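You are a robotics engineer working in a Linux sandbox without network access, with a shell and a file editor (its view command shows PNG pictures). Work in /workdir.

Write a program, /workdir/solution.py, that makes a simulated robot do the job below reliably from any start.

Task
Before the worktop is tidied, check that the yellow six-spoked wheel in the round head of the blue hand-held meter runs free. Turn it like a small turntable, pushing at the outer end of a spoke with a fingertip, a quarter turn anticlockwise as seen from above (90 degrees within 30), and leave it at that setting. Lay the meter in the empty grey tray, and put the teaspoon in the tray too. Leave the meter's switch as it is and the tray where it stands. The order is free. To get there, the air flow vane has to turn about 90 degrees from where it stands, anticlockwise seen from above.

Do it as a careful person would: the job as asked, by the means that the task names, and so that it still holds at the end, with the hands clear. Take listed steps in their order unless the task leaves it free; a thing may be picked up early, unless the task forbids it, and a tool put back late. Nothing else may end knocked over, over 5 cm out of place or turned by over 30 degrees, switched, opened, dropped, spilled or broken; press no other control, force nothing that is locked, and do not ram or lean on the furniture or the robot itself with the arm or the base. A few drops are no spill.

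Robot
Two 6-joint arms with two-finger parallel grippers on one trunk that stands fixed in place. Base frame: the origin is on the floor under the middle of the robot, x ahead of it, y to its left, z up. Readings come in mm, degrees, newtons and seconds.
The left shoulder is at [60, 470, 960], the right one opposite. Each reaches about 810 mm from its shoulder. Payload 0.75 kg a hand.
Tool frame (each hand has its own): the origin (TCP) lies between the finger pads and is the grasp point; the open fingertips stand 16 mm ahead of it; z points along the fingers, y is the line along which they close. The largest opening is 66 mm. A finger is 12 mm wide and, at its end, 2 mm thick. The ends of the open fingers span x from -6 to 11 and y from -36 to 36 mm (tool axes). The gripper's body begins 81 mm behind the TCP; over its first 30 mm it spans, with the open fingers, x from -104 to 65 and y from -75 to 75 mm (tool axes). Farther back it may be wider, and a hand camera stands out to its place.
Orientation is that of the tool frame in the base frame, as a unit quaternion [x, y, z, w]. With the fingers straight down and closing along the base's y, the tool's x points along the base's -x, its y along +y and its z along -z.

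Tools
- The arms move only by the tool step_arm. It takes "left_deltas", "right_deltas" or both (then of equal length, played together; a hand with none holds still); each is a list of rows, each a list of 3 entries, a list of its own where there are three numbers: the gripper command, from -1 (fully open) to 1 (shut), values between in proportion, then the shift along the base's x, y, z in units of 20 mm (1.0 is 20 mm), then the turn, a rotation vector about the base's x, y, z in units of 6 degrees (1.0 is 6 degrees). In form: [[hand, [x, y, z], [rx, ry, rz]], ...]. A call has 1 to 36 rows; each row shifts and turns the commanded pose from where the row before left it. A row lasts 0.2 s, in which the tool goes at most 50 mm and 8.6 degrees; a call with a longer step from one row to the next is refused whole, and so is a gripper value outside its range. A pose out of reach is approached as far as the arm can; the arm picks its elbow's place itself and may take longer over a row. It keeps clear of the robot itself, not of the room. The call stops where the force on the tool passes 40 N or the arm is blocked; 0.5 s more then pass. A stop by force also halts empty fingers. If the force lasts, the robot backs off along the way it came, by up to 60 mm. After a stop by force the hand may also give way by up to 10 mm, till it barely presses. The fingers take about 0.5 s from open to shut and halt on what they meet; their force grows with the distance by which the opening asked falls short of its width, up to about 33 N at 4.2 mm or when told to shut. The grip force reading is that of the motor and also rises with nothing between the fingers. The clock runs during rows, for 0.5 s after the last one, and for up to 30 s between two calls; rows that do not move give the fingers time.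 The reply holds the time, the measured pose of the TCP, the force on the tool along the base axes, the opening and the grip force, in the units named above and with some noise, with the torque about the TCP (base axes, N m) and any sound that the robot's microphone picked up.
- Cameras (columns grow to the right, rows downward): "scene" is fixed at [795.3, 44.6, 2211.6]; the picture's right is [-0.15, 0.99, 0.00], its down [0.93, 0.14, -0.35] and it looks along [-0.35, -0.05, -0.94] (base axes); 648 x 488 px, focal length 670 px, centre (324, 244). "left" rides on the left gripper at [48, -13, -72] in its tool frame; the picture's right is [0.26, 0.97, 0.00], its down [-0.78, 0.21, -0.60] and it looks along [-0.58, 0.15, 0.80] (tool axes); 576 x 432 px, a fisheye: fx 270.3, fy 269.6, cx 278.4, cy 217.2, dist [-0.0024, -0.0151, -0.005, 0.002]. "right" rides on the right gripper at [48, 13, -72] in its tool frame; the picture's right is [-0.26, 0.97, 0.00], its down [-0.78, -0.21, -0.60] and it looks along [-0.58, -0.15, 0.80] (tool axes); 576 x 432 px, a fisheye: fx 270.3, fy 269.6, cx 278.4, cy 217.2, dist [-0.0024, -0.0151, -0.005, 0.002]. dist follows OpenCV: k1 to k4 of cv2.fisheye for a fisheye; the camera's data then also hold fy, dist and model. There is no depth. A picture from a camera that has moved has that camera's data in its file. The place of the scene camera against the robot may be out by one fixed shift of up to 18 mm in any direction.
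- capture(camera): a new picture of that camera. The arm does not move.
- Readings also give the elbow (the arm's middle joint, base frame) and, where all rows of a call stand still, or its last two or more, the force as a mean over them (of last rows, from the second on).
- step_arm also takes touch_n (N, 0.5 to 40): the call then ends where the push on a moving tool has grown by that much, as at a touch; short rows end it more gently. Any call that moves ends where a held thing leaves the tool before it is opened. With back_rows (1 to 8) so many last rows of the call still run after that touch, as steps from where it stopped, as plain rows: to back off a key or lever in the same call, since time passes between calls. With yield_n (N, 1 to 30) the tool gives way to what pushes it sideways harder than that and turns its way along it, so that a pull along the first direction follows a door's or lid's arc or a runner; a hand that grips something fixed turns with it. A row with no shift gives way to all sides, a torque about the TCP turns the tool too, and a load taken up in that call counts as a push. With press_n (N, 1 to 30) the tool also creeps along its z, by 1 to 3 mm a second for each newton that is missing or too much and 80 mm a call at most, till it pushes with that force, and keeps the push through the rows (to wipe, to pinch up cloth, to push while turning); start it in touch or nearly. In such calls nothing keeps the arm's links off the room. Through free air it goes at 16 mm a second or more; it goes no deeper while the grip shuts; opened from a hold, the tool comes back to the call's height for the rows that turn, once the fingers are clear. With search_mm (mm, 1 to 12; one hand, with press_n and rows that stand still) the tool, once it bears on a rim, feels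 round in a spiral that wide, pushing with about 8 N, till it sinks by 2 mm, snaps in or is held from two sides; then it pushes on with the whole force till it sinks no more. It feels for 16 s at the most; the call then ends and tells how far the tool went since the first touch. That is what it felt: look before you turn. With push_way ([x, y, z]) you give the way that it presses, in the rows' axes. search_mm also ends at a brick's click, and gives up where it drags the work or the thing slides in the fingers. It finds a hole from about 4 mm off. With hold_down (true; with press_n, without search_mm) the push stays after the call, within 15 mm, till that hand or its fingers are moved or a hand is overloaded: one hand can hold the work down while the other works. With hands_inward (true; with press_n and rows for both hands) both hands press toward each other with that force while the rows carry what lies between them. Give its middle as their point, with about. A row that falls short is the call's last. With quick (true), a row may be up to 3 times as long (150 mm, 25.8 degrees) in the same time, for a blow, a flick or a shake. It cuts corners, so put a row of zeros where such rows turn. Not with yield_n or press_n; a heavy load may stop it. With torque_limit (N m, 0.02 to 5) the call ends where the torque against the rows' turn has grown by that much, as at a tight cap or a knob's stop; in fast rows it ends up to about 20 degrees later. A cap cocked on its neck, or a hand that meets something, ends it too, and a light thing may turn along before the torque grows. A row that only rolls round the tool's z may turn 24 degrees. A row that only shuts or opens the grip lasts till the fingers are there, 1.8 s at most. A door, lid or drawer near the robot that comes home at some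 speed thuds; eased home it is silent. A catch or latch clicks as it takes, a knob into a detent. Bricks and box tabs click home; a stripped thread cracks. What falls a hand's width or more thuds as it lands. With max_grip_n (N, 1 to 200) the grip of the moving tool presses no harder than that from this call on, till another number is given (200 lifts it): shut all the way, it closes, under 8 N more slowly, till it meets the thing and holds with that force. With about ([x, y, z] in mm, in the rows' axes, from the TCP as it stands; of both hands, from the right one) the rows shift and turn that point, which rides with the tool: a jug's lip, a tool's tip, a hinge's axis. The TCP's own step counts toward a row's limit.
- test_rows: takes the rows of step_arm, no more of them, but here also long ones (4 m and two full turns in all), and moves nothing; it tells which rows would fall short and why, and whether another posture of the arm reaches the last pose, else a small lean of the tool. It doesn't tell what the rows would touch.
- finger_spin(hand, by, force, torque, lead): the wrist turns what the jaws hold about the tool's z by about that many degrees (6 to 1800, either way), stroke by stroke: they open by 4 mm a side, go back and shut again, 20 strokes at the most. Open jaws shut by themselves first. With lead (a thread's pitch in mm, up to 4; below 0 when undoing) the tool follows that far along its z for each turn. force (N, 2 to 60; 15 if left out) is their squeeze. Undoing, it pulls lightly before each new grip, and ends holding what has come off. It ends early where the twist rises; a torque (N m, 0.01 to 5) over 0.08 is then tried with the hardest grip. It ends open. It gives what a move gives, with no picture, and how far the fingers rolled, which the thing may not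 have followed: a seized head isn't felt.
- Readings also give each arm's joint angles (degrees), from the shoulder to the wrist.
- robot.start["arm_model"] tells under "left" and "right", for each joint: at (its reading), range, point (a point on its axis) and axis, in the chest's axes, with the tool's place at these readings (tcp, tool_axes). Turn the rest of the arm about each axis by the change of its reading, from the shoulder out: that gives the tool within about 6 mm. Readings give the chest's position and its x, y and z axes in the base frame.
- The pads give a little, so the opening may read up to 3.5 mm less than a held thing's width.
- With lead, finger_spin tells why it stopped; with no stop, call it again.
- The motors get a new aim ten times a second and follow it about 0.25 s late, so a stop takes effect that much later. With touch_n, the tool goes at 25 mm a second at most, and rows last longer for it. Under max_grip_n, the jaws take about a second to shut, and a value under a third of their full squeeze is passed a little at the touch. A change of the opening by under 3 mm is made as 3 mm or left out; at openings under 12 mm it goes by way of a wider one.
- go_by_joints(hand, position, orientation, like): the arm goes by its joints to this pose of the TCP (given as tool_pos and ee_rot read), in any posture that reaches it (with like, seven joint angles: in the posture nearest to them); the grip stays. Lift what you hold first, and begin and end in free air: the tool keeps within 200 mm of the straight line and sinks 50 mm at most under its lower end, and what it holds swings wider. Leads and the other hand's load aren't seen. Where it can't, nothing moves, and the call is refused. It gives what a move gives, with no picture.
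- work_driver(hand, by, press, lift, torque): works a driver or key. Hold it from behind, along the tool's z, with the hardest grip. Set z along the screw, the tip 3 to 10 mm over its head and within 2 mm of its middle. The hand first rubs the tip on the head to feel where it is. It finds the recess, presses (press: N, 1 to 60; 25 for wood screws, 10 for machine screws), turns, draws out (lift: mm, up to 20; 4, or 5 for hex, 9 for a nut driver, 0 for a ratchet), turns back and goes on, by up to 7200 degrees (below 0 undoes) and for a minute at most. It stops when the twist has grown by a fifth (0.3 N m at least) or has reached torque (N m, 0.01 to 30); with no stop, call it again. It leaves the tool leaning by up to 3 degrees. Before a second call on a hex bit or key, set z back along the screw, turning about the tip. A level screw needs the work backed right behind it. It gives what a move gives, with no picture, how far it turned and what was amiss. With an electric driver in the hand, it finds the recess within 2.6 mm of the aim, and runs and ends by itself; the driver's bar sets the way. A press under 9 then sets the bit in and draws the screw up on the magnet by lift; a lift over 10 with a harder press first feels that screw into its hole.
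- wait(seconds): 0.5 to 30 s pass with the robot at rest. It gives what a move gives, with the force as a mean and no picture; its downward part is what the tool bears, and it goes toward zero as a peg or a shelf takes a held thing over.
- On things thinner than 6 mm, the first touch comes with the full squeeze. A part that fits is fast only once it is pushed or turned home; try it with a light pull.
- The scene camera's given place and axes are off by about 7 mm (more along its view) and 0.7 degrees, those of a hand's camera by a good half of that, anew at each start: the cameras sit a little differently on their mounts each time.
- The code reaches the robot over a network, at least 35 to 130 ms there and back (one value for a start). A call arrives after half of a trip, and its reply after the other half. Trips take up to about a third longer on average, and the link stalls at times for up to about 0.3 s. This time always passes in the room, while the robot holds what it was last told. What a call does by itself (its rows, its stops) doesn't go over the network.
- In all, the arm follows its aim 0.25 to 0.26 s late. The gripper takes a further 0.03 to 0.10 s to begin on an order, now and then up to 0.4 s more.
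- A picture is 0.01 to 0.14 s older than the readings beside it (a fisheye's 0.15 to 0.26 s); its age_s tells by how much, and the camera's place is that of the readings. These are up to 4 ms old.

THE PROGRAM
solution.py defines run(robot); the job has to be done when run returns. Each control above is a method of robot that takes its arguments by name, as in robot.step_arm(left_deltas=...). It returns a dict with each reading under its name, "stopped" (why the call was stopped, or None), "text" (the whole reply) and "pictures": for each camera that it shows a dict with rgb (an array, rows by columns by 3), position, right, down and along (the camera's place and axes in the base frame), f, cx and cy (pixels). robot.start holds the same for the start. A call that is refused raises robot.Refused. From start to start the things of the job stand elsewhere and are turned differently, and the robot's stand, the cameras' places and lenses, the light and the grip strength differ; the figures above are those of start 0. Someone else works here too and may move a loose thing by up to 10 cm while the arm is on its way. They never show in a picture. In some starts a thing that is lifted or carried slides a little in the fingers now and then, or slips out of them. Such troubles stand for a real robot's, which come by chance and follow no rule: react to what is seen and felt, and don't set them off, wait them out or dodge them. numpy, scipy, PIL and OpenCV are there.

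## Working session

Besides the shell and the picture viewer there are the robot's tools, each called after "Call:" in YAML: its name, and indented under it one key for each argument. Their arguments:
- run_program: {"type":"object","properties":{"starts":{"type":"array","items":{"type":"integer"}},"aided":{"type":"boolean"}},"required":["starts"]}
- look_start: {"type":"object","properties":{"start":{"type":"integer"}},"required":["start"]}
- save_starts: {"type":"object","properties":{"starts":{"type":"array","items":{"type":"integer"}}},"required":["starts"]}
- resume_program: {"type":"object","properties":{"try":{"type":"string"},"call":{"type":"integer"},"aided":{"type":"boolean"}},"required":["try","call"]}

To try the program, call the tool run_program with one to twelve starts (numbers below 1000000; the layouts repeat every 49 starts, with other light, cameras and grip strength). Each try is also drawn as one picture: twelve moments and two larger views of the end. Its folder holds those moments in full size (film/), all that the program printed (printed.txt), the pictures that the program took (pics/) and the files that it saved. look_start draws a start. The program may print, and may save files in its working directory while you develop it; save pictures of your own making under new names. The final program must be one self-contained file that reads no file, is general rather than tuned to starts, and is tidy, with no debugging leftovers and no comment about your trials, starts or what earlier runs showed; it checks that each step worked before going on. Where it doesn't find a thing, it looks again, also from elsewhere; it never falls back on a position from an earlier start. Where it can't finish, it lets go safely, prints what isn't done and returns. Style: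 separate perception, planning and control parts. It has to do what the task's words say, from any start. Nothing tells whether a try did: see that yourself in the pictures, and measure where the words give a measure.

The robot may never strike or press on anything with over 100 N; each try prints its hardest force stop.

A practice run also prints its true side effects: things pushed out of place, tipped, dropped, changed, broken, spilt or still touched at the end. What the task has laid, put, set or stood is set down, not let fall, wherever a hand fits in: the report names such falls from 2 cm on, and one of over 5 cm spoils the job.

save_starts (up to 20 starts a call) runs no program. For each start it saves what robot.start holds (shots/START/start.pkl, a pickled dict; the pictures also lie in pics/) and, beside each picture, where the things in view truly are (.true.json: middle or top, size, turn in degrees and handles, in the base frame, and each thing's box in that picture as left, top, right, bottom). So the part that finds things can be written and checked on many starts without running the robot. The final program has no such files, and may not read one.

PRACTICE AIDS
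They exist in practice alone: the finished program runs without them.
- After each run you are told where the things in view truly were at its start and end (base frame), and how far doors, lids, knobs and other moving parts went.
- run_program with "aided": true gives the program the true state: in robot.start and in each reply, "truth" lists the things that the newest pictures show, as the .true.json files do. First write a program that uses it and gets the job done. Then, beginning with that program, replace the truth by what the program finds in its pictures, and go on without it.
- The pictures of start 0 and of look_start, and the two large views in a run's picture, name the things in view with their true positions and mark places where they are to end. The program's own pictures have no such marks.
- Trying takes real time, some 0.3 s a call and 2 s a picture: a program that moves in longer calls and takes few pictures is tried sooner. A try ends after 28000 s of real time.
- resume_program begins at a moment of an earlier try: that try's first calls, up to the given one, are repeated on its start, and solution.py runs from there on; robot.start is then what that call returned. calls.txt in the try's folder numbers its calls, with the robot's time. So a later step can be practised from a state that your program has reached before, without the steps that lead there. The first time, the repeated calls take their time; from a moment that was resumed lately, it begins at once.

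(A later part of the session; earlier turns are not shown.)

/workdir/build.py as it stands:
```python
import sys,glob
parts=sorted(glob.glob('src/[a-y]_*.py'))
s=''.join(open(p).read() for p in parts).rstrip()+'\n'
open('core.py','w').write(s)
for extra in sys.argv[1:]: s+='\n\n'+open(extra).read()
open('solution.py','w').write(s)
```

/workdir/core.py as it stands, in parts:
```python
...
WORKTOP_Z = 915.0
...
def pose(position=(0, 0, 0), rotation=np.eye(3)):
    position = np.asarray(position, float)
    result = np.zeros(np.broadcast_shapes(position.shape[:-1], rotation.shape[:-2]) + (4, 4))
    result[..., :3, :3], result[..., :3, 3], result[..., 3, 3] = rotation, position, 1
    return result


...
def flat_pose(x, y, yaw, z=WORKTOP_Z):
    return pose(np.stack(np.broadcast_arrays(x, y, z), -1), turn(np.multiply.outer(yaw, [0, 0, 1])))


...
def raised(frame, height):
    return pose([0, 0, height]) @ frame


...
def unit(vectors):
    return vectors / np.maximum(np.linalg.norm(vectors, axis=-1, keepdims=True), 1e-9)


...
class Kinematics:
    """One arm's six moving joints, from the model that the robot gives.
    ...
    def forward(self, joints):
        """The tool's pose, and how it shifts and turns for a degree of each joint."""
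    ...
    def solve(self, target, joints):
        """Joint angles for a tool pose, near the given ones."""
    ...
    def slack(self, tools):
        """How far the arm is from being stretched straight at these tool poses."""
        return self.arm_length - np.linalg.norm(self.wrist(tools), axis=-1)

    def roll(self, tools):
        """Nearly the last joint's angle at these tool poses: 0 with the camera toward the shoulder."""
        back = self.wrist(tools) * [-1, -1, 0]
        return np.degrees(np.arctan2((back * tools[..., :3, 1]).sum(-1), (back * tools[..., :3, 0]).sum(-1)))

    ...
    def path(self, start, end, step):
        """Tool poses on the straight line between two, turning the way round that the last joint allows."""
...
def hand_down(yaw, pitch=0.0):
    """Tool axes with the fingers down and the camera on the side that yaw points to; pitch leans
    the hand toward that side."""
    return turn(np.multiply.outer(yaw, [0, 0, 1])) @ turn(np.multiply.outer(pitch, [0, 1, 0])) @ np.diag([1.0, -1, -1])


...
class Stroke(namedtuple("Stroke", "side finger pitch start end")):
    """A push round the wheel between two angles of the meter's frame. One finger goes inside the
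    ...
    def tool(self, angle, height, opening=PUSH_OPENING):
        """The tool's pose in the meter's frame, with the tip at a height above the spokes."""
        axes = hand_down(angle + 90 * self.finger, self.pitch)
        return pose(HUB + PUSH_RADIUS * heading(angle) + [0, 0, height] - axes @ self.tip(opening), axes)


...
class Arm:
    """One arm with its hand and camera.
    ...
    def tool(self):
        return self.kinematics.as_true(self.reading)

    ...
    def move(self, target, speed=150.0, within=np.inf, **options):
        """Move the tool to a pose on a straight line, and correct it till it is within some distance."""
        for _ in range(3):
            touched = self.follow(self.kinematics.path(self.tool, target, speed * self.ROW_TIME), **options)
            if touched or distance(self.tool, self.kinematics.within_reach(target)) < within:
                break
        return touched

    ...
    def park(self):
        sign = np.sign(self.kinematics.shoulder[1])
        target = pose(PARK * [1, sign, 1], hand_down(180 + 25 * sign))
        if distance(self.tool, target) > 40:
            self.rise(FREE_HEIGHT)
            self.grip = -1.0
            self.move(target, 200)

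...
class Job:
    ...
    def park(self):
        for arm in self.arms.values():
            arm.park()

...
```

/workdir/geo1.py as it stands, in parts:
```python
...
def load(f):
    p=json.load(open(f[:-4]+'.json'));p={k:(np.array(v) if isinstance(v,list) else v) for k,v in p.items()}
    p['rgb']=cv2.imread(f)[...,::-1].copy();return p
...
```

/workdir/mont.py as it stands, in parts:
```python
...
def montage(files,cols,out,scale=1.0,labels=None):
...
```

```bash
cd /workdir && grep -n "" runs/012_start0/trace.txt | grep -v "wheel \| search " | sed -n 22,62p | cut -c1-200; echo; cut -c1-200 runs/012_start1/trace.txt | sed -n 1,22p; tail -3 runs/012_start1/calls.txt | cut -c1-300
```

```text
43: 57.4 #42 stow meter
44: 62.3 #44  measure meter 30 0.86 [40 74 34 23] 0.93 [436.  307.1 915.2] y-178 t0.2 spoke 54.0 TRUE [438. 308. 929.] -180 t0 w84.0
45: 62.3 #44 plan_carry left 0.14 hold [-12.  -0.  23.] y0 p-0 place [430. 100. 915.] y-100 t0.0 rel [-33.4 208.4   0. ] y-100 t0.0
46: 62.3 #44 pick left meter 
47: 68.8 #46  measure meter 30 0.76 [40 53 25 13] 0.98 [436.1 306.9 914.4] y-178 t0.5 spoke 54.0 TRUE [438. 308. 929.] -180 t0 w84.0
48: 72.7 #49  measure meter 6 [40 39 22  9] 0.98 [437.1 307.2 914.6] y-178 t0.4 spoke 54.0 TRUE [438. 308. 929.] -180 t0 w84.0
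49: 78.4 #53  measure meter 4 [33 26 20  7] 0.99 [437.3 307.6 915.6] y-178 t0.1 spoke 54.0 TRUE [438. 309. 929.] -180 t0 w84.0
50: 78.4 #53 check_hold gap 54.3 hold [-11.7   0.3  23. ] y0 p0.1 thing [437.3 307.6 915.6] y-178 t0.1 slack 150
51: 78.4 #53 carry_to left 
52: 80.6 #55  measure meter 4 [33 22 11  7] 0.84 [438.6 306.9 965.8] y-179 t0.7 spoke 54.2 TRUE [440. 308. 979.] -180 t0 w84.0
53: 80.6 #55 check_hold gap 54.3 hold [-11.8   0.2  22.9] y0 p0.2 thing [438.6 306.9 965.8] y-179 t0.7 slack 126
54: 84.2 #56 set_down left 
55: 90.3 #60   STOP stopped in row 5 (left hand): the force on the tool changed by as much as was asked; the commanded pose now li F [-4.6  4.3 -2.5] gap 54.3
56: 90.3 #60 touch_down [-0.3  0.   2. ] F[-4.6  4.3 -2.5] slack 62
57: 90.3 #61  measure meter 4 [33 26 21  7] 1.00 [429.5 100.  916.9] y-100 t0.4 spoke 54.0 TRUE [431. 102. 930.] -102 t1 w84.0
58: 90.3 #61 check_hold gap 54.3 hold [-11.7   0.3  23. ] y0 p0.1 thing [429.5 100.  916.9] y-100 t0.4 slack 62
59:102.7 #67  measure meter 30 0.84 [40 59 36 16] 0.99 [429.7 103.5 916.2] y-100 t0.4 spoke 54.0 TRUE [431. 102. 929.] -102 t0 w84.0
60:102.7 #67 survey
64:106.4 #69 stow meter
65:112.4 #71  measure meter 30 0.66 [40 33 19 10] 0.95 [430.6 101.4 914.5] y-100 t0.2 spoke 54.1 TRUE [431. 102. 929.] -102 t0 w84.0
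66:112.4 #71 plan_carry right 0.26 hold [11.6  0.  25.1] y0 p34 place [468.1 -92.8 918. ] y180 t0.0 rel [ -4. -18.   3.] y-0 t0.0
67:120.5 #72 check_tray right
68:124.7 #74  measure tray 30 0.51 [22 22 16 17] 0.94 [ 478.7 -113.1  917.7] y176 t3.7 TRUE [ 468. -114.  935.] -180 t0
69:124.7 #74 pick right meter 
70:128.5 #76  measure meter 30 0.32 [40  5 16  2] 1.00 [425.1 116.  919.3] y-105 t2.4 TRUE [431. 102. 929.] -102 t0 w84.0
71:132.3 #79  measure meter 6 [40 33 21 11] 0.95 [425.6 111.4 913. ] y-104 t0.7 spoke 54.1 TRUE [431. 102. 929.] -102 t0 w84.0
72:135.8 #81   STOP stopped in row 4 (right hand): the force on the tool changed by as much as was asked; the commanded pose now l F [-1.8 -4.2 -1.3] gap 66.0
73:135.8 #81 TROUBLE the fingers met something on their way round the meter
74:137.6 #82 survey
78:142.6 #84 stow meter
79:148.7 #86  measure meter 30 0.66 [40 32 25 10] 0.98 [430.8 102.1 915.2] y-100 t0.2 spoke 54.1 TRUE [431. 102. 929.] -102 t0 w84.0
80:148.7 #86 plan_carry right 0.32 hold [11.6  0.  25.1] y0 p34 place [462.9 -84.4 918. ] y-180 t0.0 rel [ 4. 18.  3.] y180 t0.0
81:156.9 #87 check_tray right
82:161.1 #89  measure tray 30 0.53 [14 19 22 24] 0.94 [ 476.3 -115.2  909. ] y-4 t2.0 TRUE [ 468. -114.  935.] -180 t0
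83:161.1 #89 pick right meter 
84:164.7 #91  measure meter 30 0.31 [40  7 17  4] 1.00 [425.3 115.2 923.9] y-105 t1.9 TRUE [431. 102. 929.] -102 t0 w84.0
85:168.1 #94  measure meter 6 [40 31 19 10] 0.95 [425.2 111.6 913.5] y-104 t0.9 spoke 54.2 TRUE [431. 102. 929.] -102 t0 w84.0
86:170.9 #96   STOP stopped in row 4 (right hand): the force on the tool changed by as much as was asked; the commanded pose now l F [3.2 4.4 1.4] gap 66.0
87:170.9 #96 TROUBLE the fingers met something on their way round the meter
88:172.7 #97 survey
92:177.7 #99 stow meter

  0.0 #0 survey
  5.9 #3  search tray 0.85 [396.8  46.8 915. ] y168 t0.0 
  5.9 #3  search meter 0.84 [495.3 268.8 915. ] y-89 t0.0 TRUE [494. 284. 929.] -91 t0 w-0.0
  5.9 #3  search teaspoon 0.77 [ 391.5 -145.9  915. ] y109 t0.0 TRUE [ 389. -128.  922.] 109 t0
 11.3 #5  measure meter 30 0.92 [40 75 38 21] 0.97 [493.7 279.7 914.1] y-89 t1.3 spoke 29.9 TRUE [494. 284. 929.] -91 t0 w-0.0
 11.3 #5 survey
 14.7 #7  search tray 0.86 [397.   46.9 915. ] y168 t0.0 TRUE [393.  61. 935.] -12 t0
 14.7 #7  search meter 0.84 [495.3 268.8 915. ] y-90 t0.0 TRUE [494. 284. 929.] -91 t0 w-0.0
 14.7 #7  search teaspoon 0.78 [ 391.6 -145.6  915. ] y109 t0.0 TRUE [ 389. -128.  922.] 109 t0
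 14.7 #7 turn_wheel
 20.1 #9  measure meter 30 0.86 [40 64 35 18] 0.98 [494.1 283.3 914.9] y-89 t0.3 spoke 30.1 TRUE [494. 284. 929.] -91 t0 w-0.0
 20.1 #9 plan_stroke Stroke(side='left', finger=1, pitch=np.float64(15.0), start=np.float64(5.058250802937778), end=np.float64(102.92742340048886))
 26.1 #11  measure meter 30 0.59 [40 78 48 22] 1.00 [487.9 284.4 913.4] y-89 t2.1 spoke 30.1 TRUE [494. 284. 929.] -91 t0 w-0.0
 28.3 #12 TROUBLE a joint of the left arm would meet its stop
 28.3 #12 survey
 28.3 #12 TROUBLE a joint of the left arm would meet its stop
 28.3 #12 survey
 28.3 #12 TROUBLE a joint of the left arm would meet its stop
 28.3 #12 survey
 28.3 #12 TROUBLE a joint of the left arm would meet its stop
 28.3 #12 survey
 28.3 #12 TROUBLE a joint of the left arm would meet its stop
10 26.1 s step_arm
11 26.2 s capture
12 28.3 s step_arm
```

```bash
cd /workdir && python - <<'E'
import pickle,numpy as np
from core import *
np.set_printoptions(precision=1,suppress=True,linewidth=200)
st=pickle.load(open('shots/1/start.pkl','rb'))
for s in ('left','right'):
    m=st['arm_model'][s]; print(s,m['at'],m['range'])
    k=Kinematics(st,s); print(k.moving,k.shoulder,k.arm_length,k.hand_length)
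k=Kinematics(st,'left')
meter=flat_pose(494,284,-89)
S=Stroke('left',1,15.,5.06,102.9)
j=k.rest.copy()
for t in k.path(k.forward(j)[0],meter@S.tool(S.start,80),20): j=k.solve(t,j)
print(j, k.roll(meter@S.tool(S.start,80)))
for h in (80,30,0):
    j=k.solve(meter@S.tool(S.start,h),j);print(h,j,k.slack(meter@S.tool(S.start,h)),k.roll(meter@S.tool(S.start,h)))
for a in np.arange(5,104,14):
    j=k.solve(meter@S.tool(a,0),j);print(a,j,k.slack(meter@S.tool(a,0)),k.roll(meter@S.tool(a,0)))
E
```

```text
left [18.44, -3.1, 0.0, 80.0, 0.07, 103.63, 18.31] [[-175.0, 175.0], [-104.0, 70.0], [0.0, 0.0], [2.0, 178.0], [-175.0, 175.0], [-105.0, 126.0], [-175.0, 175.0]]
[0, 1, 3, 4, 5, 6] [ 60.2 470.1 960.1] 605.872786150002 199.80833315955587
right [61.5, 28.08, 0.0, 40.84, 0.08, 111.9, 61.43] [[-175.0, 175.0], [-104.0, 70.0], [0.0, 0.0], [2.0, 178.0], [-175.0, 175.0], [-105.0, 126.0], [-175.0, 175.0]]
[0, 1, 3, 4, 5, 6] [  60.2 -469.9  960.1] 605.8990922123128 199.72005407569873
[  29.    62.5   -6.    11.7  135.2 -137.7] -144.03874825284558
80 [  29.    62.5   -6.    11.7  135.2 -137.7] -4.629377197243116 -144.03874825284558
30 [  29.    70.8  -14.    12.1  134.8 -137.4] 14.6095329118981 -144.03874825284558
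0 [  29.    77.3  -21.4   12.3  135.8 -137.1] 24.392055139480817 -144.03874825284558
5 [  29.    77.3  -21.4   12.2  135.8 -137.1] 24.386479416823363 -144.0935168830116
19 [  27.6   78.1  -23.1   15.4  134.2 -122.5] 27.053235773532833 -131.38551694552055
33 [  26.4   79.5  -26.4   17.9  133.  -108.1] 32.36124389849692 -118.78064151532645
47 [ 25.3  81.3 -30.6  19.4 132.  -94. ] 40.0636718624454 -106.19389980356918
61 [ 24.4  83.4 -35.5  20.  131.3 -80.3] 49.79113041239668 -93.51159013922539
75 [ 23.7  85.6 -40.6  19.6 130.8 -66.9] 61.056867369657084 -80.59901817653393
89 [ 23.4  87.6 -45.7  18.2 130.6 -53.9] 73.2664622655551 -67.31213048276877
103 [ 23.4  89.5 -50.4  15.7 130.7 -41.3] 85.73467626213426 -53.51541048039602
```

```bash
cd /workdir && ls runs/012_start0/pics | sed -n 1,100p | tr '\n' ' '; cat mont.py
```

```text
000_left.json 000_left.png 000_right.json 000_right.png 000_scene.json 000_scene.png 004_scene.json 004_scene.png 007_left.json 007_left.png 009_scene.json 009_scene.png 011_left.json 011_left.png 015_left.json 015_left.png 018_left.json 018_left.png 021_left.json 021_left.png 023_left.json 023_left.png 025_left.json 025_left.png 027_left.json 027_left.png 030_left.json 030_left.png 032_left.json 032_left.png 034_left.json 034_left.png 037_left.json 037_left.png 039_left.json 039_left.png 041_left.json 041_left.png 044_left.json 044_left.png 049_left.json 049_left.png 051_scene.json 051_scene.png 053_left.json 053_left.png 056_left.json 056_left.png 059_left.json 059_left.png 064_left.json 064_left.png 067_left.json 067_left.png 074_left.json 074_left.png 082_left.json 082_left.png 084_scene.json 084_scene.png 087_left.json 087_left.png 091_right.json 091_right.png 094_right.json 094_right.png 097_right.json 097_right.png 103_scene.json 103_scene.png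 105_left.json 105_left.png 109_right.json 109_right.png 111_right.json 111_right.png 115_right.json 115_right.png 121_scene.json 121_scene.png 123_left.json 123_left.png 127_right.json 127_right.png 129_right.json 129_right.png 133_right.json 133_right.png 138_scene.json 138_scene.png 140_left.json 140_left.png 144_right.json 144_right.png 146_right.json 146_right.png 149_right.json 149_right.png 155_scene.json 155_scene.png import sys,cv2,numpy as np
def montage(files,cols,out,scale=1.0,labels=None):
    ims=[]
    for i,f in enumerate(files):
        im=cv2.imread(f) if isinstance(f,str) else f
        if scale!=1: im=cv2.resize(im,None,fx=scale,fy=scale,interpolation=cv2.INTER_AREA if scale<1 else cv2.INTER_CUBIC)
        im=im.copy()
        if labels: cv2.putText(im,str(labels[i]),(5,20),0,0.6,(0,0,255),2)
        ims.append(im)
    h=max(i.shape[0] for i in ims); w=max(i.shape[1] for i in ims)
    rows=(len(ims)+cols-1)//cols
    M=np.zeros((rows*h,cols*w,3),np.uint8)
    for i,im in enumerate(ims):
        r,c=divmod(i,cols); M[r*h:r*h+im.shape[0],c*w:c*w+im.shape[1]]=im
    cv2.imwrite(out,M)
if __name__=='__main__':
    for k in range(4):
        S=[s for s in range(1+k*9,1+k*9+9)]
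        montage([f'shots/{s}/pics/000_scene.png' for s in S],3,f'view/scene{k}.png',1.0,S)
```

```bash
cd /workdir && python -c "
from mont import montage
montage(['runs/012_start0/pics/%s.png'%n for n in ('091_right','094_right','097_right','103_scene')],2,'view/m.png',0.9)"; grep -n "" runs/012_start6/trace.txt | grep -v " wheel \| search " | sed -n '/stow meter/,$p' | head -60 | cut -c1-220
```

```text
47: 61.3 #46 stow meter
48: 67.0 #48  measure meter 30 0.94 [40 78 44 32] 0.98 [405.1 163.2 914.9] y122 t0.3 spoke 1.7 TRUE [404. 158. 929.] 128 t0 w91.5
49: 67.0 #48 plan_carry left 0.44 hold [-2.4 -0.  25.1] y0 p34 place [ 383.6 -115.9  918. ] y107 t0.0 rel [  0. -18.   3.] y180 t0.0
50: 67.0 #48 check_tray left
51: 72.7 #50  measure tray 30 0.58 [20 24 43  3] 0.88 [ 391.  -117.4  907.5] y-80 t2.1 TRUE [ 398. -118.  935.] 106 t0
52: 72.7 #50 pick left meter 
53: 75.5 #52  measure meter 30 0.33 [40  0  0  0] 1.00 [409.  161.7 916.8] y123 t1.6 TRUE [404. 158. 929.] 128 t0 w91.5
54: 79.3 #55  measure meter 6 [40 22 17  7] 0.95 [406.4 161.3 914.7] y123 t0.5 spoke 1.6 TRUE [404. 158. 929.] 128 t0 w91.5
55: 80.6 #57  measure meter 6 [40 18 17  6] 0.95 [406.6 161.2 915.1] y123 t0.2 spoke 1.6 TRUE [404. 158. 929.] 128 t0 w91.5
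56: 86.1 #61  measure meter 4 [31 38 16  9] 0.88 [407.1 161.3 915.1] y123 t0.4 spoke 1.6 TRUE [404. 158. 929.] 128 t0 w91.5
57: 86.1 #61 check_hold gap 54.5 hold [-2.5  0.3 28. ] y0 p34.5 thing [407.1 161.3 915.1] y123 t0.4 slack 216
58: 86.1 #61 carry_to left 
59: 89.0 #62   STOP stopped in row 7 (left hand): the held thing left the tool; the commanded pose is now the measured one F [-4.7  3.5 -3.2] gap 0.0
60: 89.0 #62 TROUBLE the left arm was stopped (stopped in row 7 (left hand): the held thing left the tool; the commanded pose is now the measured one)
61: 90.4 #63 survey
65: 96.0 #66 stow meter
66:101.7 #68  measure meter 30 0.89 [40 78 45 23] 0.98 [398.8 160.  917.3] y120 t3.4 spoke 1.7 TRUE [404. 160. 929.] 126 t0 w91.5
67:101.7 #68 plan_carry left 0.27 hold [11.6  0.  25.1] y0 p34 place [ 386.5 -124.8  918. ] y107 t0.0 rel [  4. -18.   3.] y180 t0.0
68:101.7 #68 check_tray left
69:108.6 #70  measure tray 30 0.61 [19 24 43  2] 0.88 [ 390.7 -118.6  908.6] y-80 t1.7 TRUE [ 398. -118.  935.] 106 t0
70:108.6 #70 pick left meter 
71:111.5 #72  measure meter 30 0.37 [40  1 11  4] 0.97 [409.1 162.4 917.4] y121 t2.0 TRUE [404. 160. 929.] 126 t0 w91.5
72:115.3 #75  measure meter 6 [40 39 19 13] 0.93 [405.8 163.3 914.4] y121 t0.6 spoke 1.6 TRUE [404. 160. 929.] 126 t0 w91.5
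73:116.7 #77  measure meter 6 [40 40 20 13] 0.93 [405.6 162.9 915.2] y121 t0.2 spoke 1.6 TRUE [404. 160. 929.] 126 t0 w91.5
74:122.4 #81  measure meter 4 [32 65 18 19] 0.83 [405.  161.9 915.1] y122 t0.2 spoke 1.6 TRUE [403. 159. 929.] 126 t0 w91.5
75:122.4 #81 check_hold gap 54.5 hold [12.2  0.2 24.7] y-1 p33.9 thing [405.  161.9 915.1] y122 t0.2 slack 229
76:122.4 #81 carry_to left 
77:124.5 #83  measure meter 4 [32 56 17 19] 0.77 [404.9 161.7 963.7] y122 t0.5 spoke 1.7 TRUE [404. 159. 978.] 127 t1 w91.5
78:124.5 #83 check_hold gap 54.5 hold [12.2  0.2 24.7] y-1 p33.8 thing [404.9 161.7 963.7] y122 t0.5 slack 204
79:128.7 #85  measure meter 4 [40 65 14 13] 0.78 [ 375.8 -127.6  965.7] y101 t10.4 spoke 1.6 TRUE [ 371. -134.  981.] 105 t9 w91.5
80:128.7 #85 check_hold gap 54.5 hold [12.9  0.2 24.7] y-0 p37.1 thing [ 375.8 -127.6  965.7] y101 t10.4 slack 17
81:128.7 #85  measure tray 6 [ 0 11  0  1] 0.48 NONE TRUE [ 398. -118.  935.] 106 t0
82:128.7 #85 carry_to left 
83:130.4 #86   STOP stopped in row 3 (left hand): the force on the tool passed its limit at 40 N (the readings are from after the  F [ 10.4 -15.9   5.9] gap 54.5
84:130.4 #86 TROUBLE the left arm was stopped (stopped in row 3 (left hand): the force on the tool passed its limit at 40 N (the readings are from after the stop); the commanded pose is now the measured one)
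85:130.4 #86 carry_to left 
86:131.7 #88  measure meter 4 [34 64 14 16] 0.75 [ 375.9 -129.5  953.9] y100 t3.7 spoke 1.7 TRUE [ 373. -134.  969.] 105 t3 w91.5
87:131.7 #88 check_hold gap 54.5 hold [12.9  0.2 24.7] y-0 p37.2 thing [ 375.9 -129.5  953.9] y100 t3.7 slack 20
88:135.7 #89 set_down left 
89:141.5 #92   STOP stopped in row 7 (left hand): the force on the tool changed by as much as was asked; the commanded pose now li F [-0.7 -0.3 -3.1] gap 54.5
90:141.5 #92 touch_down [2.6 0.3 0.5] F[-0.7 -0.3 -3.1] slack 242
91:141.5 #93  measure meter 4 [32 70 19 21] 0.83 [408.7 163.  915.3] y122 t0.5 spoke 1.7 TRUE [407. 161. 929.] 126 t0 w91.5
92:141.5 #93 check_hold gap 54.5 hold [13.2  0.2 25. ] y-0 p38.2 thing [408.7 163.  915.3] y122 t0.5 slack 242
93:148.2 #97 survey
97:152.8 #99 stow meter
98:158.4 #101  measure meter 30 0.9 [40 78 43 29] 0.97 [400.3 160.9 916.5] y120 t3.1 spoke 1.7 TRUE [407. 161. 929.] 126 t0 w91.5
99:158.4 #101 plan_carry left 0.36 hold [-2.4 -0.  25.1] y0 p34 place [ 379.4 -115.1  918. ] y107 t0.0 rel [ 4. 18.  3.] y-0 t0.0
100:158.4 #101 check_tray left
101:165.2 #103  measure tray 30 0.61 [45  1 21 24] 0.90 [ 390.3 -119.3  909.8] y100 t1.6 TRUE [ 398. -118.  935.] 106 t0
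102:165.2 #103 pick left meter 
103:168.0 #105  measure meter 30 0.34 [40  0  0  0] 1.00 [411.9 163.9 917.2] y121 t1.7 TRUE [407. 161. 929.] 126 t0 w91.5
104:171.6 #108  measure meter 6 [40 15 15  6] 0.95 [409.6 164.1 914.2] y121 t0.2 spoke 1.7 TRUE [407. 161. 929.] 126 t0 w91.5
105:172.9 #110  measure meter 6 [40 11 15  6] 0.95 [409.2 164.3 915.3] y121 t0.1 TRUE [407. 161. 929.] 126 t0 w91.5
106:178.6 #114  measure meter 4 [31 40 14 10] 0.86 [408.8 163.7 914.9] y122 t0.1 spoke 1.6 TRUE [406. 160. 929.] 126 t0 w91.5
107:178.6 #114 check_hold gap 54.5 hold [-1.3  0.3 26.2] y-0 p33.9 thing [408.8 163.7 914.9] y122 t0.1 slack 215
108:178.6 #114 carry_to left 
109:180.8 #116  measure meter 4 [31 38  8 10] 0.79 [408.2 163.8 962.5] y122 t0.6 spoke 1.4 TRUE [406. 160. 977.] 126 t1 w91.5
110:180.8 #116 check_hold gap 54.5 hold [-1.4  0.3 26.2] y-0 p33.8 thing [408.2 163.8 962.5] y122 t0.6 slack 192
111:184.9 #118  measure meter 4 [35 42  9  9] 0.83 [ 378.1 -120.7  967.2] y101 t13.9 spoke 1.5 TRUE [ 370. -128.  983.] 105 t13 w91.5
112:184.9 #118 check_hold gap 54.5 hold [-0.5  0.3 27.7] y-0 p37.4 thing [ 378.1 -120.7  967.2] y101 t13.9 slack 13
```

View /workdir/view/m.png

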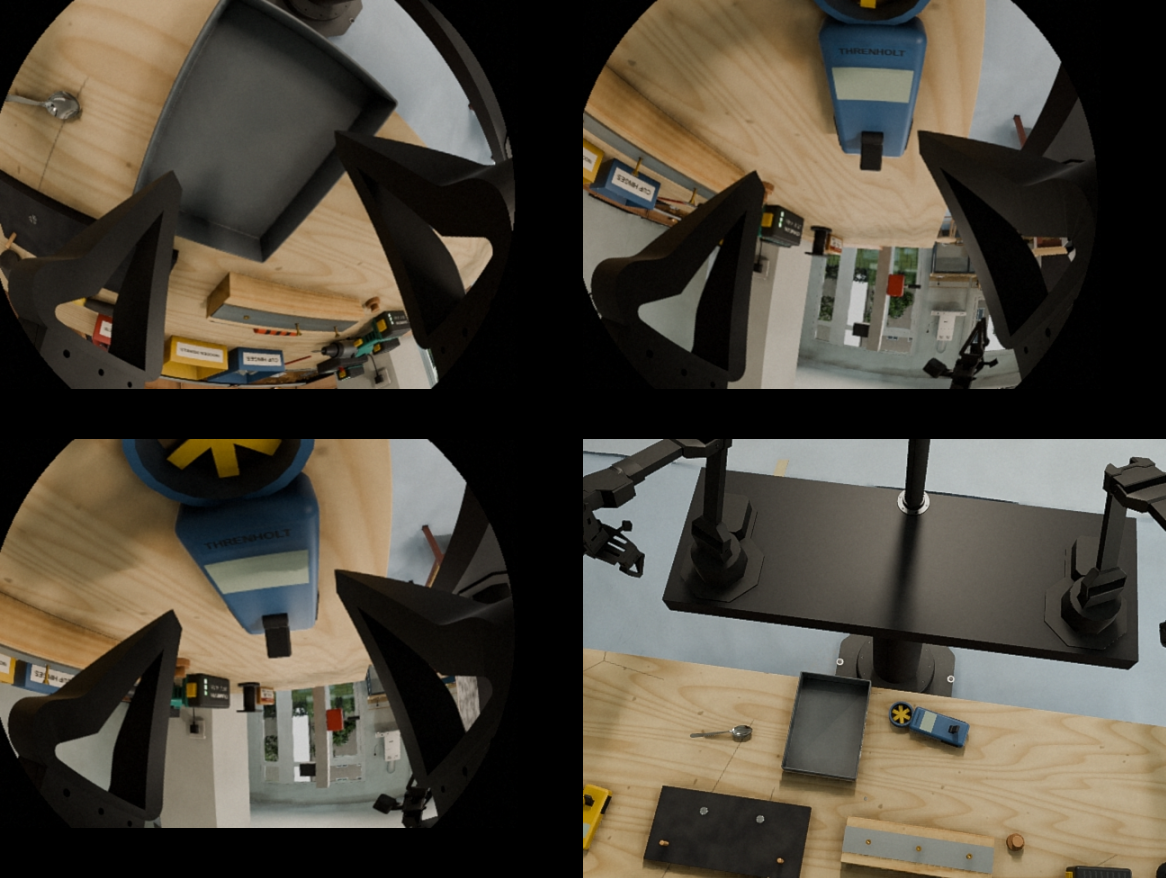

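```bash
cd /workdir && grep -n "" runs/012_start8/trace.txt | grep -v " wheel \| search " | sed -n '/plan_carry/,$p' | head -24 | cut -c1-200; echo ======; grep -n "" runs/012_start25/trace.txt | grep -v " search " | sed -n 1,16p | cut -c1-200; grep -rhoa "the force on the tool changed by as much[^\"]\{0,200\}" runs/*/printed.txt runs/*/log* 2>/dev/null | head -2; cat q2.py q1.py
```

```text
45: 63.4 #44 plan_carry left 0.41 hold [-32.8  -0.   21.6] y0 p-27 place [503.3 -64.1 918. ] y-84 t0.0 rel [ -0. -24.   3.] y180 t0.0
46: 63.4 #44 check_tray left
47: 69.0 #46  measure tray 30 0.54 [39 16 13 15] 0.79 [476.1 -79.5 913.2] y91 t1.5 TRUE [484. -71. 935.] 96 t0
48: 69.0 #46 pick left meter 
49: 73.5 #48  measure meter 30 0.09 [40 74 47 25] 0.97 [386.5 165.1 912. ] y-162 t3.2 spoke 53.8 TRUE [385. 170. 929.] -158 t0 w83.7
50: 77.3 #51  measure meter 6 [40 73 36 16] 0.98 [384.3 171.1 915.3] y-162 t0.4 spoke 53.8 TRUE [385. 170. 929.] -158 t0 w83.7
51: 78.7 #53  measure meter 6 [40 73 36 16] 0.98 [384.2 171.  915.1] y-162 t0.2 spoke 53.7 TRUE [385. 170. 929.] -158 t0 w83.7
52: 80.1 #55  measure meter 6 [40 72 34 13] 0.98 [384.1 170.9 914.6] y-162 t0.1 spoke 53.8 TRUE [385. 170. 929.] -158 t0 w83.7
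53: 85.8 #59  measure meter 4 [40 29 15  6] 1.00 [383.  172.9 915.2] y-162 t0.3 spoke 53.3 TRUE [385. 171. 929.] -158 t0 w83.7
54: 85.8 #59 check_hold gap 54.6 hold [-32.2   0.4  22. ] y-0 p-26.7 thing [383.  172.9 915.2] y-162 t0.3 slack 78
55: 85.8 #59 carry_to left 
56: 88.0 #61  measure meter 4 [40 29 14  6] 0.99 [383.6 171.6 961.7] y-162 t1.1 spoke 53.4 TRUE [386. 170. 976.] -158 t1 w83.7
57: 88.0 #61 check_hold gap 54.6 hold [-32.2   0.4  21.9] y-0 p-26.8 thing [383.6 171.6 961.7] y-162 t1.1 slack 59
58: 91.6 #63  measure meter 4 [40 29 14  6] 0.99 [509.5 -79.7 970.4] y-89 t22.7 spoke 53.5 TRUE [506. -79. 985.] -85 t21 w83.7
59: 91.6 #63 check_hold gap 54.6 hold [-32.2   0.4  21.7] y-0 p-26.9 thing [509.5 -79.7 970.4] y-89 t22.7 slack 3
60: 91.6 #63  measure tray 6 [ 0 17  0  8] 0.68 NONE TRUE [484. -71. 935.] 96 t0
61: 91.6 #63 carry_to left 
62: 93.2 #64   STOP stopped in row 3 (left hand): the force on the tool passed its limit at 40 N (the readings are from after the  F [-21.   26.3  -9. ] gap 54.6
63: 93.2 #64 TROUBLE the left arm was stopped (stopped in row 3 (left hand): the force on the tool passed its limit at 40 N (the readings are from after the stop); the commanded pose is now the measur
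64: 93.2 #64 carry_to left 
65: 94.6 #66  measure meter 4 [40 29 14  6] 0.99 [515.5 -79.7 972.4] y-88 t21.6 spoke 53.6 TRUE [512. -78. 987.] -84 t20 w83.7
66: 94.6 #66 check_hold gap 54.6 hold [-32.2   0.4  21.7] y0 p-26.9 thing [515.5 -79.7 972.4] y-88 t21.6 slack 6
67: 96.1 #67   STOP stopped in row 4 (left hand): the force on the tool passed its limit at 40 N (the readings are from after the  F [-23.3  25.4  -8.5] gap 54.6
68: 96.1 #67 TROUBLE the left arm was stopped (stopped in row 4 (left hand): the force on the tool passed its limit at 40 N (the readings are from after the stop); the commanded pose is now the measur
======
1:  0.0 #0 survey
5: 11.5 #5  measure meter 30 0.87 [40 71 45 30] 0.98 [515.1 336.  913.6] y-11 t2.8 spoke 29.5 TRUE [514. 328. 929.] -12 t0 w-0.0
6: 11.5 #5 survey
10: 14.9 #7 turn_wheel
11: 20.4 #9  measure meter 30 0.87 [40 72 43 30] 0.97 [516.5 330.  915.6] y-11 t0.2 spoke 29.9 TRUE [514. 328. 929.] -12 t0 w-0.0
12: 20.4 #9 plan_stroke Stroke(side='left', finger=1, pitch=np.float64(22.0), start=np.float64(4.899116899436194), end=np.float64(102.48409216726851))
13: 24.9 #11  measure meter 30 0.56 [39 75 42 20] 0.97 [514.3 325.7 911.5] y-12 t0.9 spoke 30.1 TRUE [514. 328. 929.] -12 t0 w-0.0
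14: 29.5 #14  measure meter 6 [3 0 0 0] 1.00 NONE TRUE [514. 328. 929.] -12 t0 w-0.0
15: 29.5 #14 TROUBLE the meter was lost from sight
16: 31.4 #15 survey
20: 37.9 #18 turn_wheel
21: 43.3 #20  measure meter 30 0.87 [40 71 45 29] 0.98 [518.4 328.9 920.1] y-11 t0.9 spoke 30.1 TRUE [514. 328. 929.] -12 t0 w-0.0
22: 43.3 #20 plan_stroke Stroke(side='left', finger=1, pitch=np.float64(22.0), start=np.float64(5.056837363509203), end=np.float64(102.48409216726854))
23: 47.8 #22  measure meter 30 0.56 [37 75 42 20] 0.97 [512.  325.3 910. ] y-12 t0.9 spoke 30.1 TRUE [514. 328. 929.] -12 t0 w-0.0
24: 51.8 #25  measure meter 6 [8 0 0 0] 1.00 NONE TRUE [514. 328. 929.] -12 t0 w-0.0
25: 51.8 #25 TROUBLE the meter was lost from sight
the force on the tool changed by as much as was asked; the commanded pose now lies on the row's line, as far along as the tool got [-1.8  0.1  0.5] [-2.5  0.  -3.3]
the force on the tool changed by as much as was asked; the commanded pose now lies on the row's line, as far along as the tool got [ 0.3 -0.2  0.1] [-4.1  1.3 -1.1]
from q1 import *
def joints_of(k,tool):
    q=k.rest.copy();st=k.forward(q)[0];mx=[]
    for t in k.path(st,tool,40): q=k.solve(k.within_reach(t),q)
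    return q
def desc(k,tool):
    q=joints_of(k,tool);bad=((q<k.limits[:,0]+3)|(q>k.limits[:,1]-3)).any()
    return 's%d r%d l%d%s'%(k.slack(tool),k.roll(tool),np.degrees(np.arcsin(tool[2,1])),' LIMIT%s'%q if bad else '')
def one(s):
    w,K,v=world_of(s);o=str(s);t0=time.time()
    try:
        st=plan_stroke(w,K,30,90);M=w.poses[METER]
        o+=' | %s p%d %d..%d'%(st.side[0],st.pitch*st.finger,st.start,st.end)
    except Trouble as e:o+=' '+str(e)
    for sh in (METER,SPOON):
        for hop in range(3):
            try:c=plan_carry(w,K,sh,goal_places(w,K,sh))
            except Trouble as e:o+='\n    '+str(e);break
            k=K[c.side];a=w.poses[sh];w.poses[sh]=c.place;rel=inverse(w.poses[TRAY])@c.place
            path=carry_path(w,k,sh,c.hold,raised(a,54),raised(c.place,51))
            o+=' || %s %s %.2f x%d f%d p%d %s -> %s %s z%d'%(sh.name[0],c.side[0],c.score,c.hold[0,3],yaw_of(c.hold),np.degrees(np.arcsin(-c.hold[2,0])),desc(k,k.leaned(a@c.hold,GRIPS[sh].take.lean)),desc(k,k.leaned(c.place@c.hold,GRIPS[sh].release.lean)),
               ('tray %d %d yaw %d'%(rel[0,3],rel[1,3],yaw_of(rel))) if w.in_tray(sh) else 'RELAY %s'%c.place[:2,3],(path@inverse(c.hold))[:,2,3].max()-915)
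            if w.in_tray(sh):break
    return o+' %.1fs'%(time.time()-t0)
if __name__=='__main__':
    for r in Pool().map(one,range(38)):print(r)
from p1 import *
from mont import montage
SH={'meter':METER,'tray':TRAY,'spoon':SPOON}
def world_of(s,pic=None,T=None):
    st=pickle.load(open(f'shots/{s}/start.pkl','rb'));P=poses(T or truth(s))
    pic=pic or st['pictures']['scene'];v=View(pic)
    F,_=meter_pattern(v).search(grid(np.arange(*WORK_X,5),np.arange(*WORK_Y,5),[915]))
    shift=(P['meter'][:3,3]-F[:3,3])*[1,1,0];v=View(pic,pose(shift)@v.camera)
    w=World();w.poses={SH[n]:P[n] for n in P};w.map_worktop(v)
    return w,{sd:Kinematics(st,sd) for sd in('left','right')},v
if __name__=='__main__':
    ims=[];lab=[]
    A=[(s,)+(lambda e:(e[1],e[6]))(pickle.load(open(f'runs/009_start{s}/log.pkl','rb'))[0]) for s in [1,7,14,17,25,32]]+[(s,) for s in (0,3,9,12,13,22)]
    for a in A:
        w,K,v=world_of(*a)
        cells=np.insert(w.CORNER+w.CELL*np.indices(w.CELLS).transpose(1,2,0),2,WORKTOP_Z,2)
        im=np.ascontiguousarray(v.at(v.rgb,cells)[...,::-1]).astype(np.uint8)
        im[w.room==0]=(0,0,255);im[w.footing==5]=(0,255,0);im[(w.room>17)&(w.room<23)]=(255,0,255)
        ims.append(im[::-1,::-1]);lab.append(a[0])
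    montage(ims,3,'view/a.png',2,lab)
```

```bash
cd /workdir && ls runs/012_start25/pics | grep png | head -12 | tr '\n' ' '; grep -n "" runs/012_start25/trace.txt | grep -v " search " | sed -n '/stow meter/,$p' | grep -v "measure meter" | cut -c1-190 | head -60
```

```text
000_left.png 000_right.png 000_scene.png 004_scene.png 007_left.png 009_scene.png 012_left.png 014_left.png 018_left.png 024_scene.png 027_left.png 029_left.png 60:122.9 #58 stow meter
62:128.5 #60 plan_carry left 0.13 hold [-23.7  -0.   25. ] y180 p20 place [533.6  63.2 918. ] y-112 t0.0 rel [  0. -24.   3.] y-172 t0.0
63:128.5 #60 check_tray left
64:133.9 #62  measure tray 30 0.51 [ 9 48  0 24] 0.91 [515.5  82.3 915.1] y62 t1.4 TRUE [509.  83. 935.] -120 t0
65:133.9 #62 pick left meter 
70:148.2 #73 check_hold gap 54.5 hold [-24.5  -0.2  26.2] y-180 p20.2 thing [516.7 328.2 914.6] y-13 t0.1 slack 184
71:148.2 #73 carry_to left 
73:150.4 #75 check_hold gap 54.5 hold [-24.3  -0.2  26.1] y-180 p20.2 thing [516.6 327.6 963.2] y-13 t0.6 slack 159
75:155.1 #77 check_hold gap 54.5 hold [-24.1  -0.2  32.3] y-180 p20.9 thing [546.9  68.3 962.6] y-110 t15.4 slack 12
76:155.1 #77  measure tray 6 [0 0 3 0] 0.38 NONE TRUE [509.  83. 935.] -120 t0
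77:155.1 #77 carry_to left 
78:156.9 #78   STOP stopped in row 4 (left hand): the force on the tool passed its limit at 40 N (the readings are from after the  F [-14.9   9.1  -4.7] gap 54.5
79:156.9 #78 TROUBLE the left arm was stopped (stopped in row 4 (left hand): the force on the tool passed its limit at 40 N (the readings are from after the stop); the commanded pose is now 
80:156.9 #78 carry_to left 
82:158.3 #80 check_hold gap 54.5 hold [-24.2  -0.3  32.4] y-180 p20.8 thing [560.1  62.1 962.7] y-110 t20.3 slack 17
83:163.0 #81 set_down left 
84:169.8 #85   STOP stopped in row 7 (left hand): the force on the tool changed by as much as was asked; the commanded pose now li F [-9.9  3.8 -5.4] gap 54.6
85:169.8 #85 touch_down [-1.4  0.9 -0.1] F[-9.9  3.8 -5.4] slack 184
87:169.8 #86 check_hold gap 54.6 hold [-24.4  -0.2  32.4] y-180 p20.8 thing [514.6 329.3 914.8] y-12 t0.2 slack 184
88:177.7 #90 survey
92:180.5 #92 stow meter
94:185.7 #94 plan_carry left 0.11 hold [-9.7 -0.  25. ] y180 p20 place [531.1  70.6 918. ] y-112 t0.0 rel [ 0. 18.  3.] y8 t0.0
95:185.7 #94 check_tray left
96:191.0 #96  measure tray 30 0.51 [ 0 24  8 48] 0.89 [515.5  82.6 915.2] y-118 t1.2 TRUE [509.  83. 935.] -120 t0
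97:191.0 #96 pick left meter 
102:205.1 #107 check_hold gap 54.5 hold [-11.1  -0.2  26.2] y-179 p19.7 thing [514.5 328.7 914.6] y-12 t0.1 slack 171
103:205.1 #107 carry_to left 
105:207.3 #109 check_hold gap 54.5 hold [-10.9  -0.2  26.1] y-179 p19.8 thing [515.8 328.4 962.6] y-12 t0.6 slack 147
107:211.8 #111 check_hold gap 54.5 hold [-11.   -0.2  26.1] y-179 p19.7 thing [538.6  70.5 970. ] y-111 t14.6 slack 11
108:211.8 #111  measure tray 6 [1 0 0 1] 0.29 NONE TRUE [509.  83. 935.] -120 t0
109:211.8 #111 carry_to left 
111:213.5 #113 check_hold gap 54.5 hold [-11.   -0.2  26.1] y-179 p19.7 thing [542.5  64.6 967.3] y-119 t21.4 slack 21
112:213.5 #113  measure tray 6 [1 0 0 0] 0.17 NONE TRUE [509.  83. 935.] -120 t0
113:213.5 #113 carry_to left 
115:215.0 #115 check_hold gap 54.5 hold [-11.   -0.2  26.1] y-179 p19.7 thing [542.6  65.6 973.6] y-118 t21.5 slack 21
116:215.0 #115  measure tray 6 [2 0 0 0] 0.29 NONE TRUE [509.  83. 935.] -120 t0
117:215.0 #115 carry_to left 
119:216.5 #117 check_hold gap 54.5 hold [-11.   -0.2  26.1] y-179 p19.7 thing [541.   67.6 971.4] y-118 t20.9 slack 21
120:216.5 #117  measure tray 6 [1 0 0 0] 0.14 NONE TRUE [509.  83. 935.] -120 t0
121:216.5 #117 set_down left 
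122:222.6 #121   STOP stopped in row 4 (left hand): the force on the tool changed by as much as was asked; the commanded pose now li F [ 30.  -20.    8.6] gap 54.5
123:222.6 #121 touch_down [0.  0.6 2.1] F[ 30.  -20.    8.6] slack 13
125:222.6 #122 check_hold gap 54.5 hold [-10.8  -0.3  25.9] y-179 p20.0 thing [538.5  69.5 921. ] y-118 t13.3 slack 13
126:230.3 #126 check_tray left
127:234.6 #128  measure tray 30 0.43 [ 0 24  9 47] 0.88 [513.6  84.5 915.2] y-118 t2.2 TRUE [509.  83. 935.] -120 t0
129:234.6 #128 survey
133:238.4 #130 stow teaspoon
134:244.3 #132  measure teaspoon 30 1.0 [ 588.9 -231.2  915. ] y-110 t0.0 TRUE [ 577. -228.  922.] -112 t0
135:244.3 #132 plan_carry right 0.33 hold [-7.8 -0.  15.8] y180 p-12 place [430. -75. 915.] y-40 t0.0 rel [-179.1   -9.2    0. ] y-100 t0.0
136:244.3 #132 pick right teaspoon 
137:252.0 #134  measure teaspoon 30 0.71 [ 583.2 -225.1  915. ] y-115 t0.0 TRUE [ 577. -228.  922.] -112 t0
138:255.8 #137  measure teaspoon 6 0 NONE TRUE [ 571. -301.  922.] -112 t0
139:255.8 #137 TROUBLE the teaspoon was lost from sight
140:257.8 #138 survey
144:261.8 #140 stow teaspoon
145:267.5 #142  measure teaspoon 30 0.94 [ 582.4 -305.5  915. ] y-111 t0.0 TRUE [ 571. -301.  922.] -112 t0
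146:267.5 #142 plan_carry right 0.34 hold [-15.6  -0.   17.5] y0 p12 place [430. -75. 915.] y-40 t0.0 rel [-181.    -9.8    0. ] y-100 t0.0
147:267.5 #142 pick right teaspoon 
148:272.5 #144  measure teaspoon 30 0.47 [ 580.  -299.2  915. ] y-112 t0.0 TRUE [ 571. -301.  922.] -112 t0
149:276.3 #147  measure teaspoon 6 0.46 [ 576.1 -293.9  915. ] y-112 t0.0 TRUE [ 571. -301.  922.] -112 t0
```

```bash
cd /workdir && ls runs/012_start25/pics | grep png | sed -n 28,50p | tr '\n' ' '; python - <<'E'
import pickle,cv2,numpy as np
from mont import montage
L=pickle.load(open('runs/012_start25/log.pkl','rb'))
ims=[];lab=[]
for n,sh in ((11,'meter'),(14,'meter'),(77,'tray'),(115,'tray')):
    e=[e for e in L if e['n']==n and e['shape']==sh][0]
    im=cv2.imdecode(e['picture']['rgb'],1)[...,::-1].copy()
    fr=np.unpackbits(e['free'])[:432*576].reshape(432,576)
    cs,_=cv2.findContours(fr,cv2.RETR_LIST,cv2.CHAIN_APPROX_NONE);cv2.drawContours(im,cs,-1,(0,0,255),1)
    ims.append(im);lab.append(n)
montage(ims,2,'view/m.png',1,lab)
E
```

```text
081_left.png 083_left.png 087_left.png 089_left.png 093_left.png 096_left.png 098_left.png 102_left.png 109_left.png 116_scene.png 118_left.png 121_left.png 123_left.png 126_left.png 128_left.png 133_left.png 135_left.png 137_left.png 139_left.png 142_left.png 144_left.png 149_left.png 156_left.png 
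```

View /workdir/view/m.png

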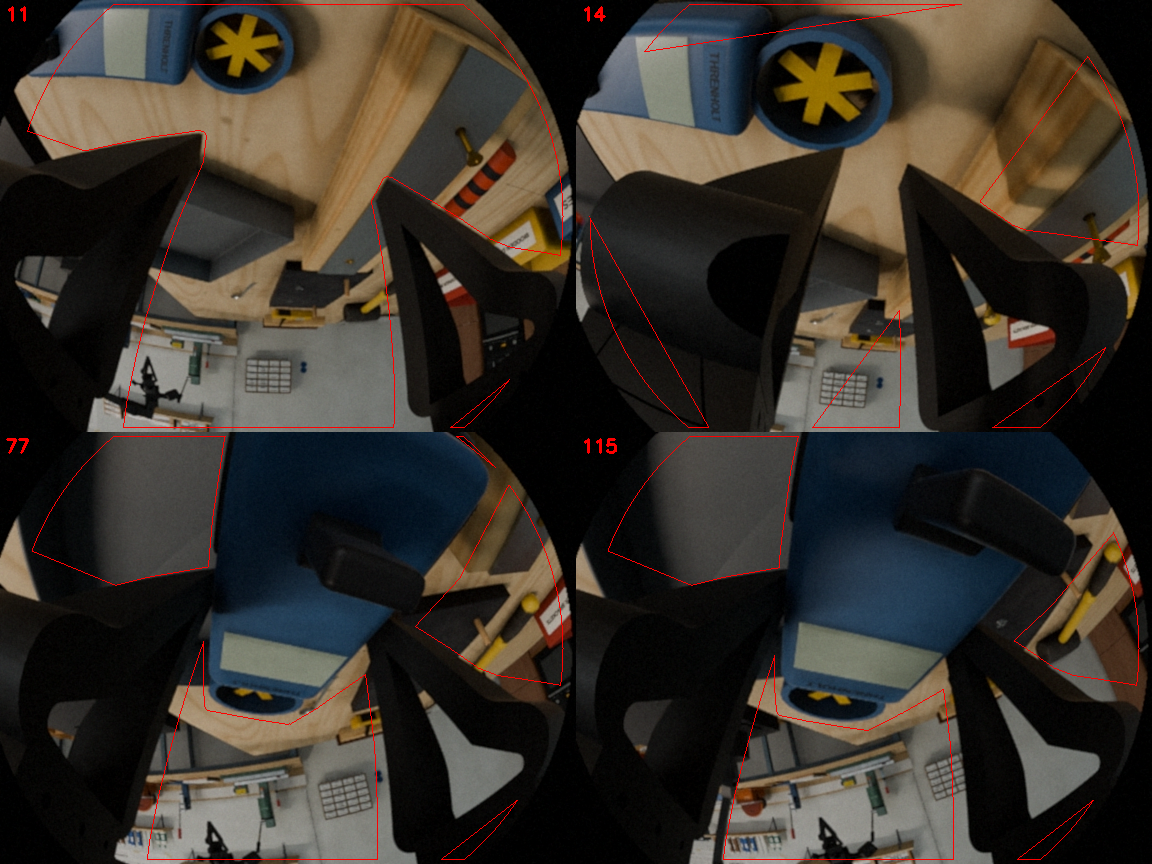

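```bash
cd /workdir && cat > x5.py <<'E'
def run(robot):
    np.set_printoptions(precision=0,suppress=True,linewidth=200)
    class R:
        start=robot.start
        def step_arm(s,**k):
            r=robot.step_arm(**k);s.F=np.array(r[('left' if 'left_deltas' in k else 'right')+'_contact_force']);return r
    r=R();arms={s:Arm(r,s) for s in('left','right')}
    for side,arm in arms.items():
        for a in arms.values():a.park()
        k=arm.kinematics;out=unit((np.array([430,0,0])-k.shoulder)*[1,1,0]);yaw=np.degrees(np.arctan2(-out[1],-out[0]))
        def at(slack,z=130):
            ds=np.arange(400,720.);T=pose(k.shoulder*[1,1,0]+ds[:,None]*out+[0,0,WORKTOP_Z+z],hand_down(yaw,20))
            return T[np.abs(k.slack(T)-slack).argmin()]
        arm.move(at(110));line=[]
        for s in (80,60,45,35,28,22,16,10,16,22,28,35,45,60):
            try:arm.move(at(s),40);x=''
            except Trouble:x='STOP'
            line.append('%d:%.0f%s'%(k.slack(arm.tool),np.linalg.norm(r.F),x))
        print(side,' '.join(line))
        line=[]
        for s in (45,30,20,12):
            try:
                arm.move(at(s),40);arm.move(raised(arm.tool,-6),30);f=r.F;t=arm.move(raised(arm.tool,-40),25,touch_n=5);line.append('%d:%s %s>%s'%(s,t,f,r.F))
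            except Trouble:line.append('%d STOP'%s)
        print('  ',' | '.join(line))
E
python build.py x5.py
```

```text
(no output)
```

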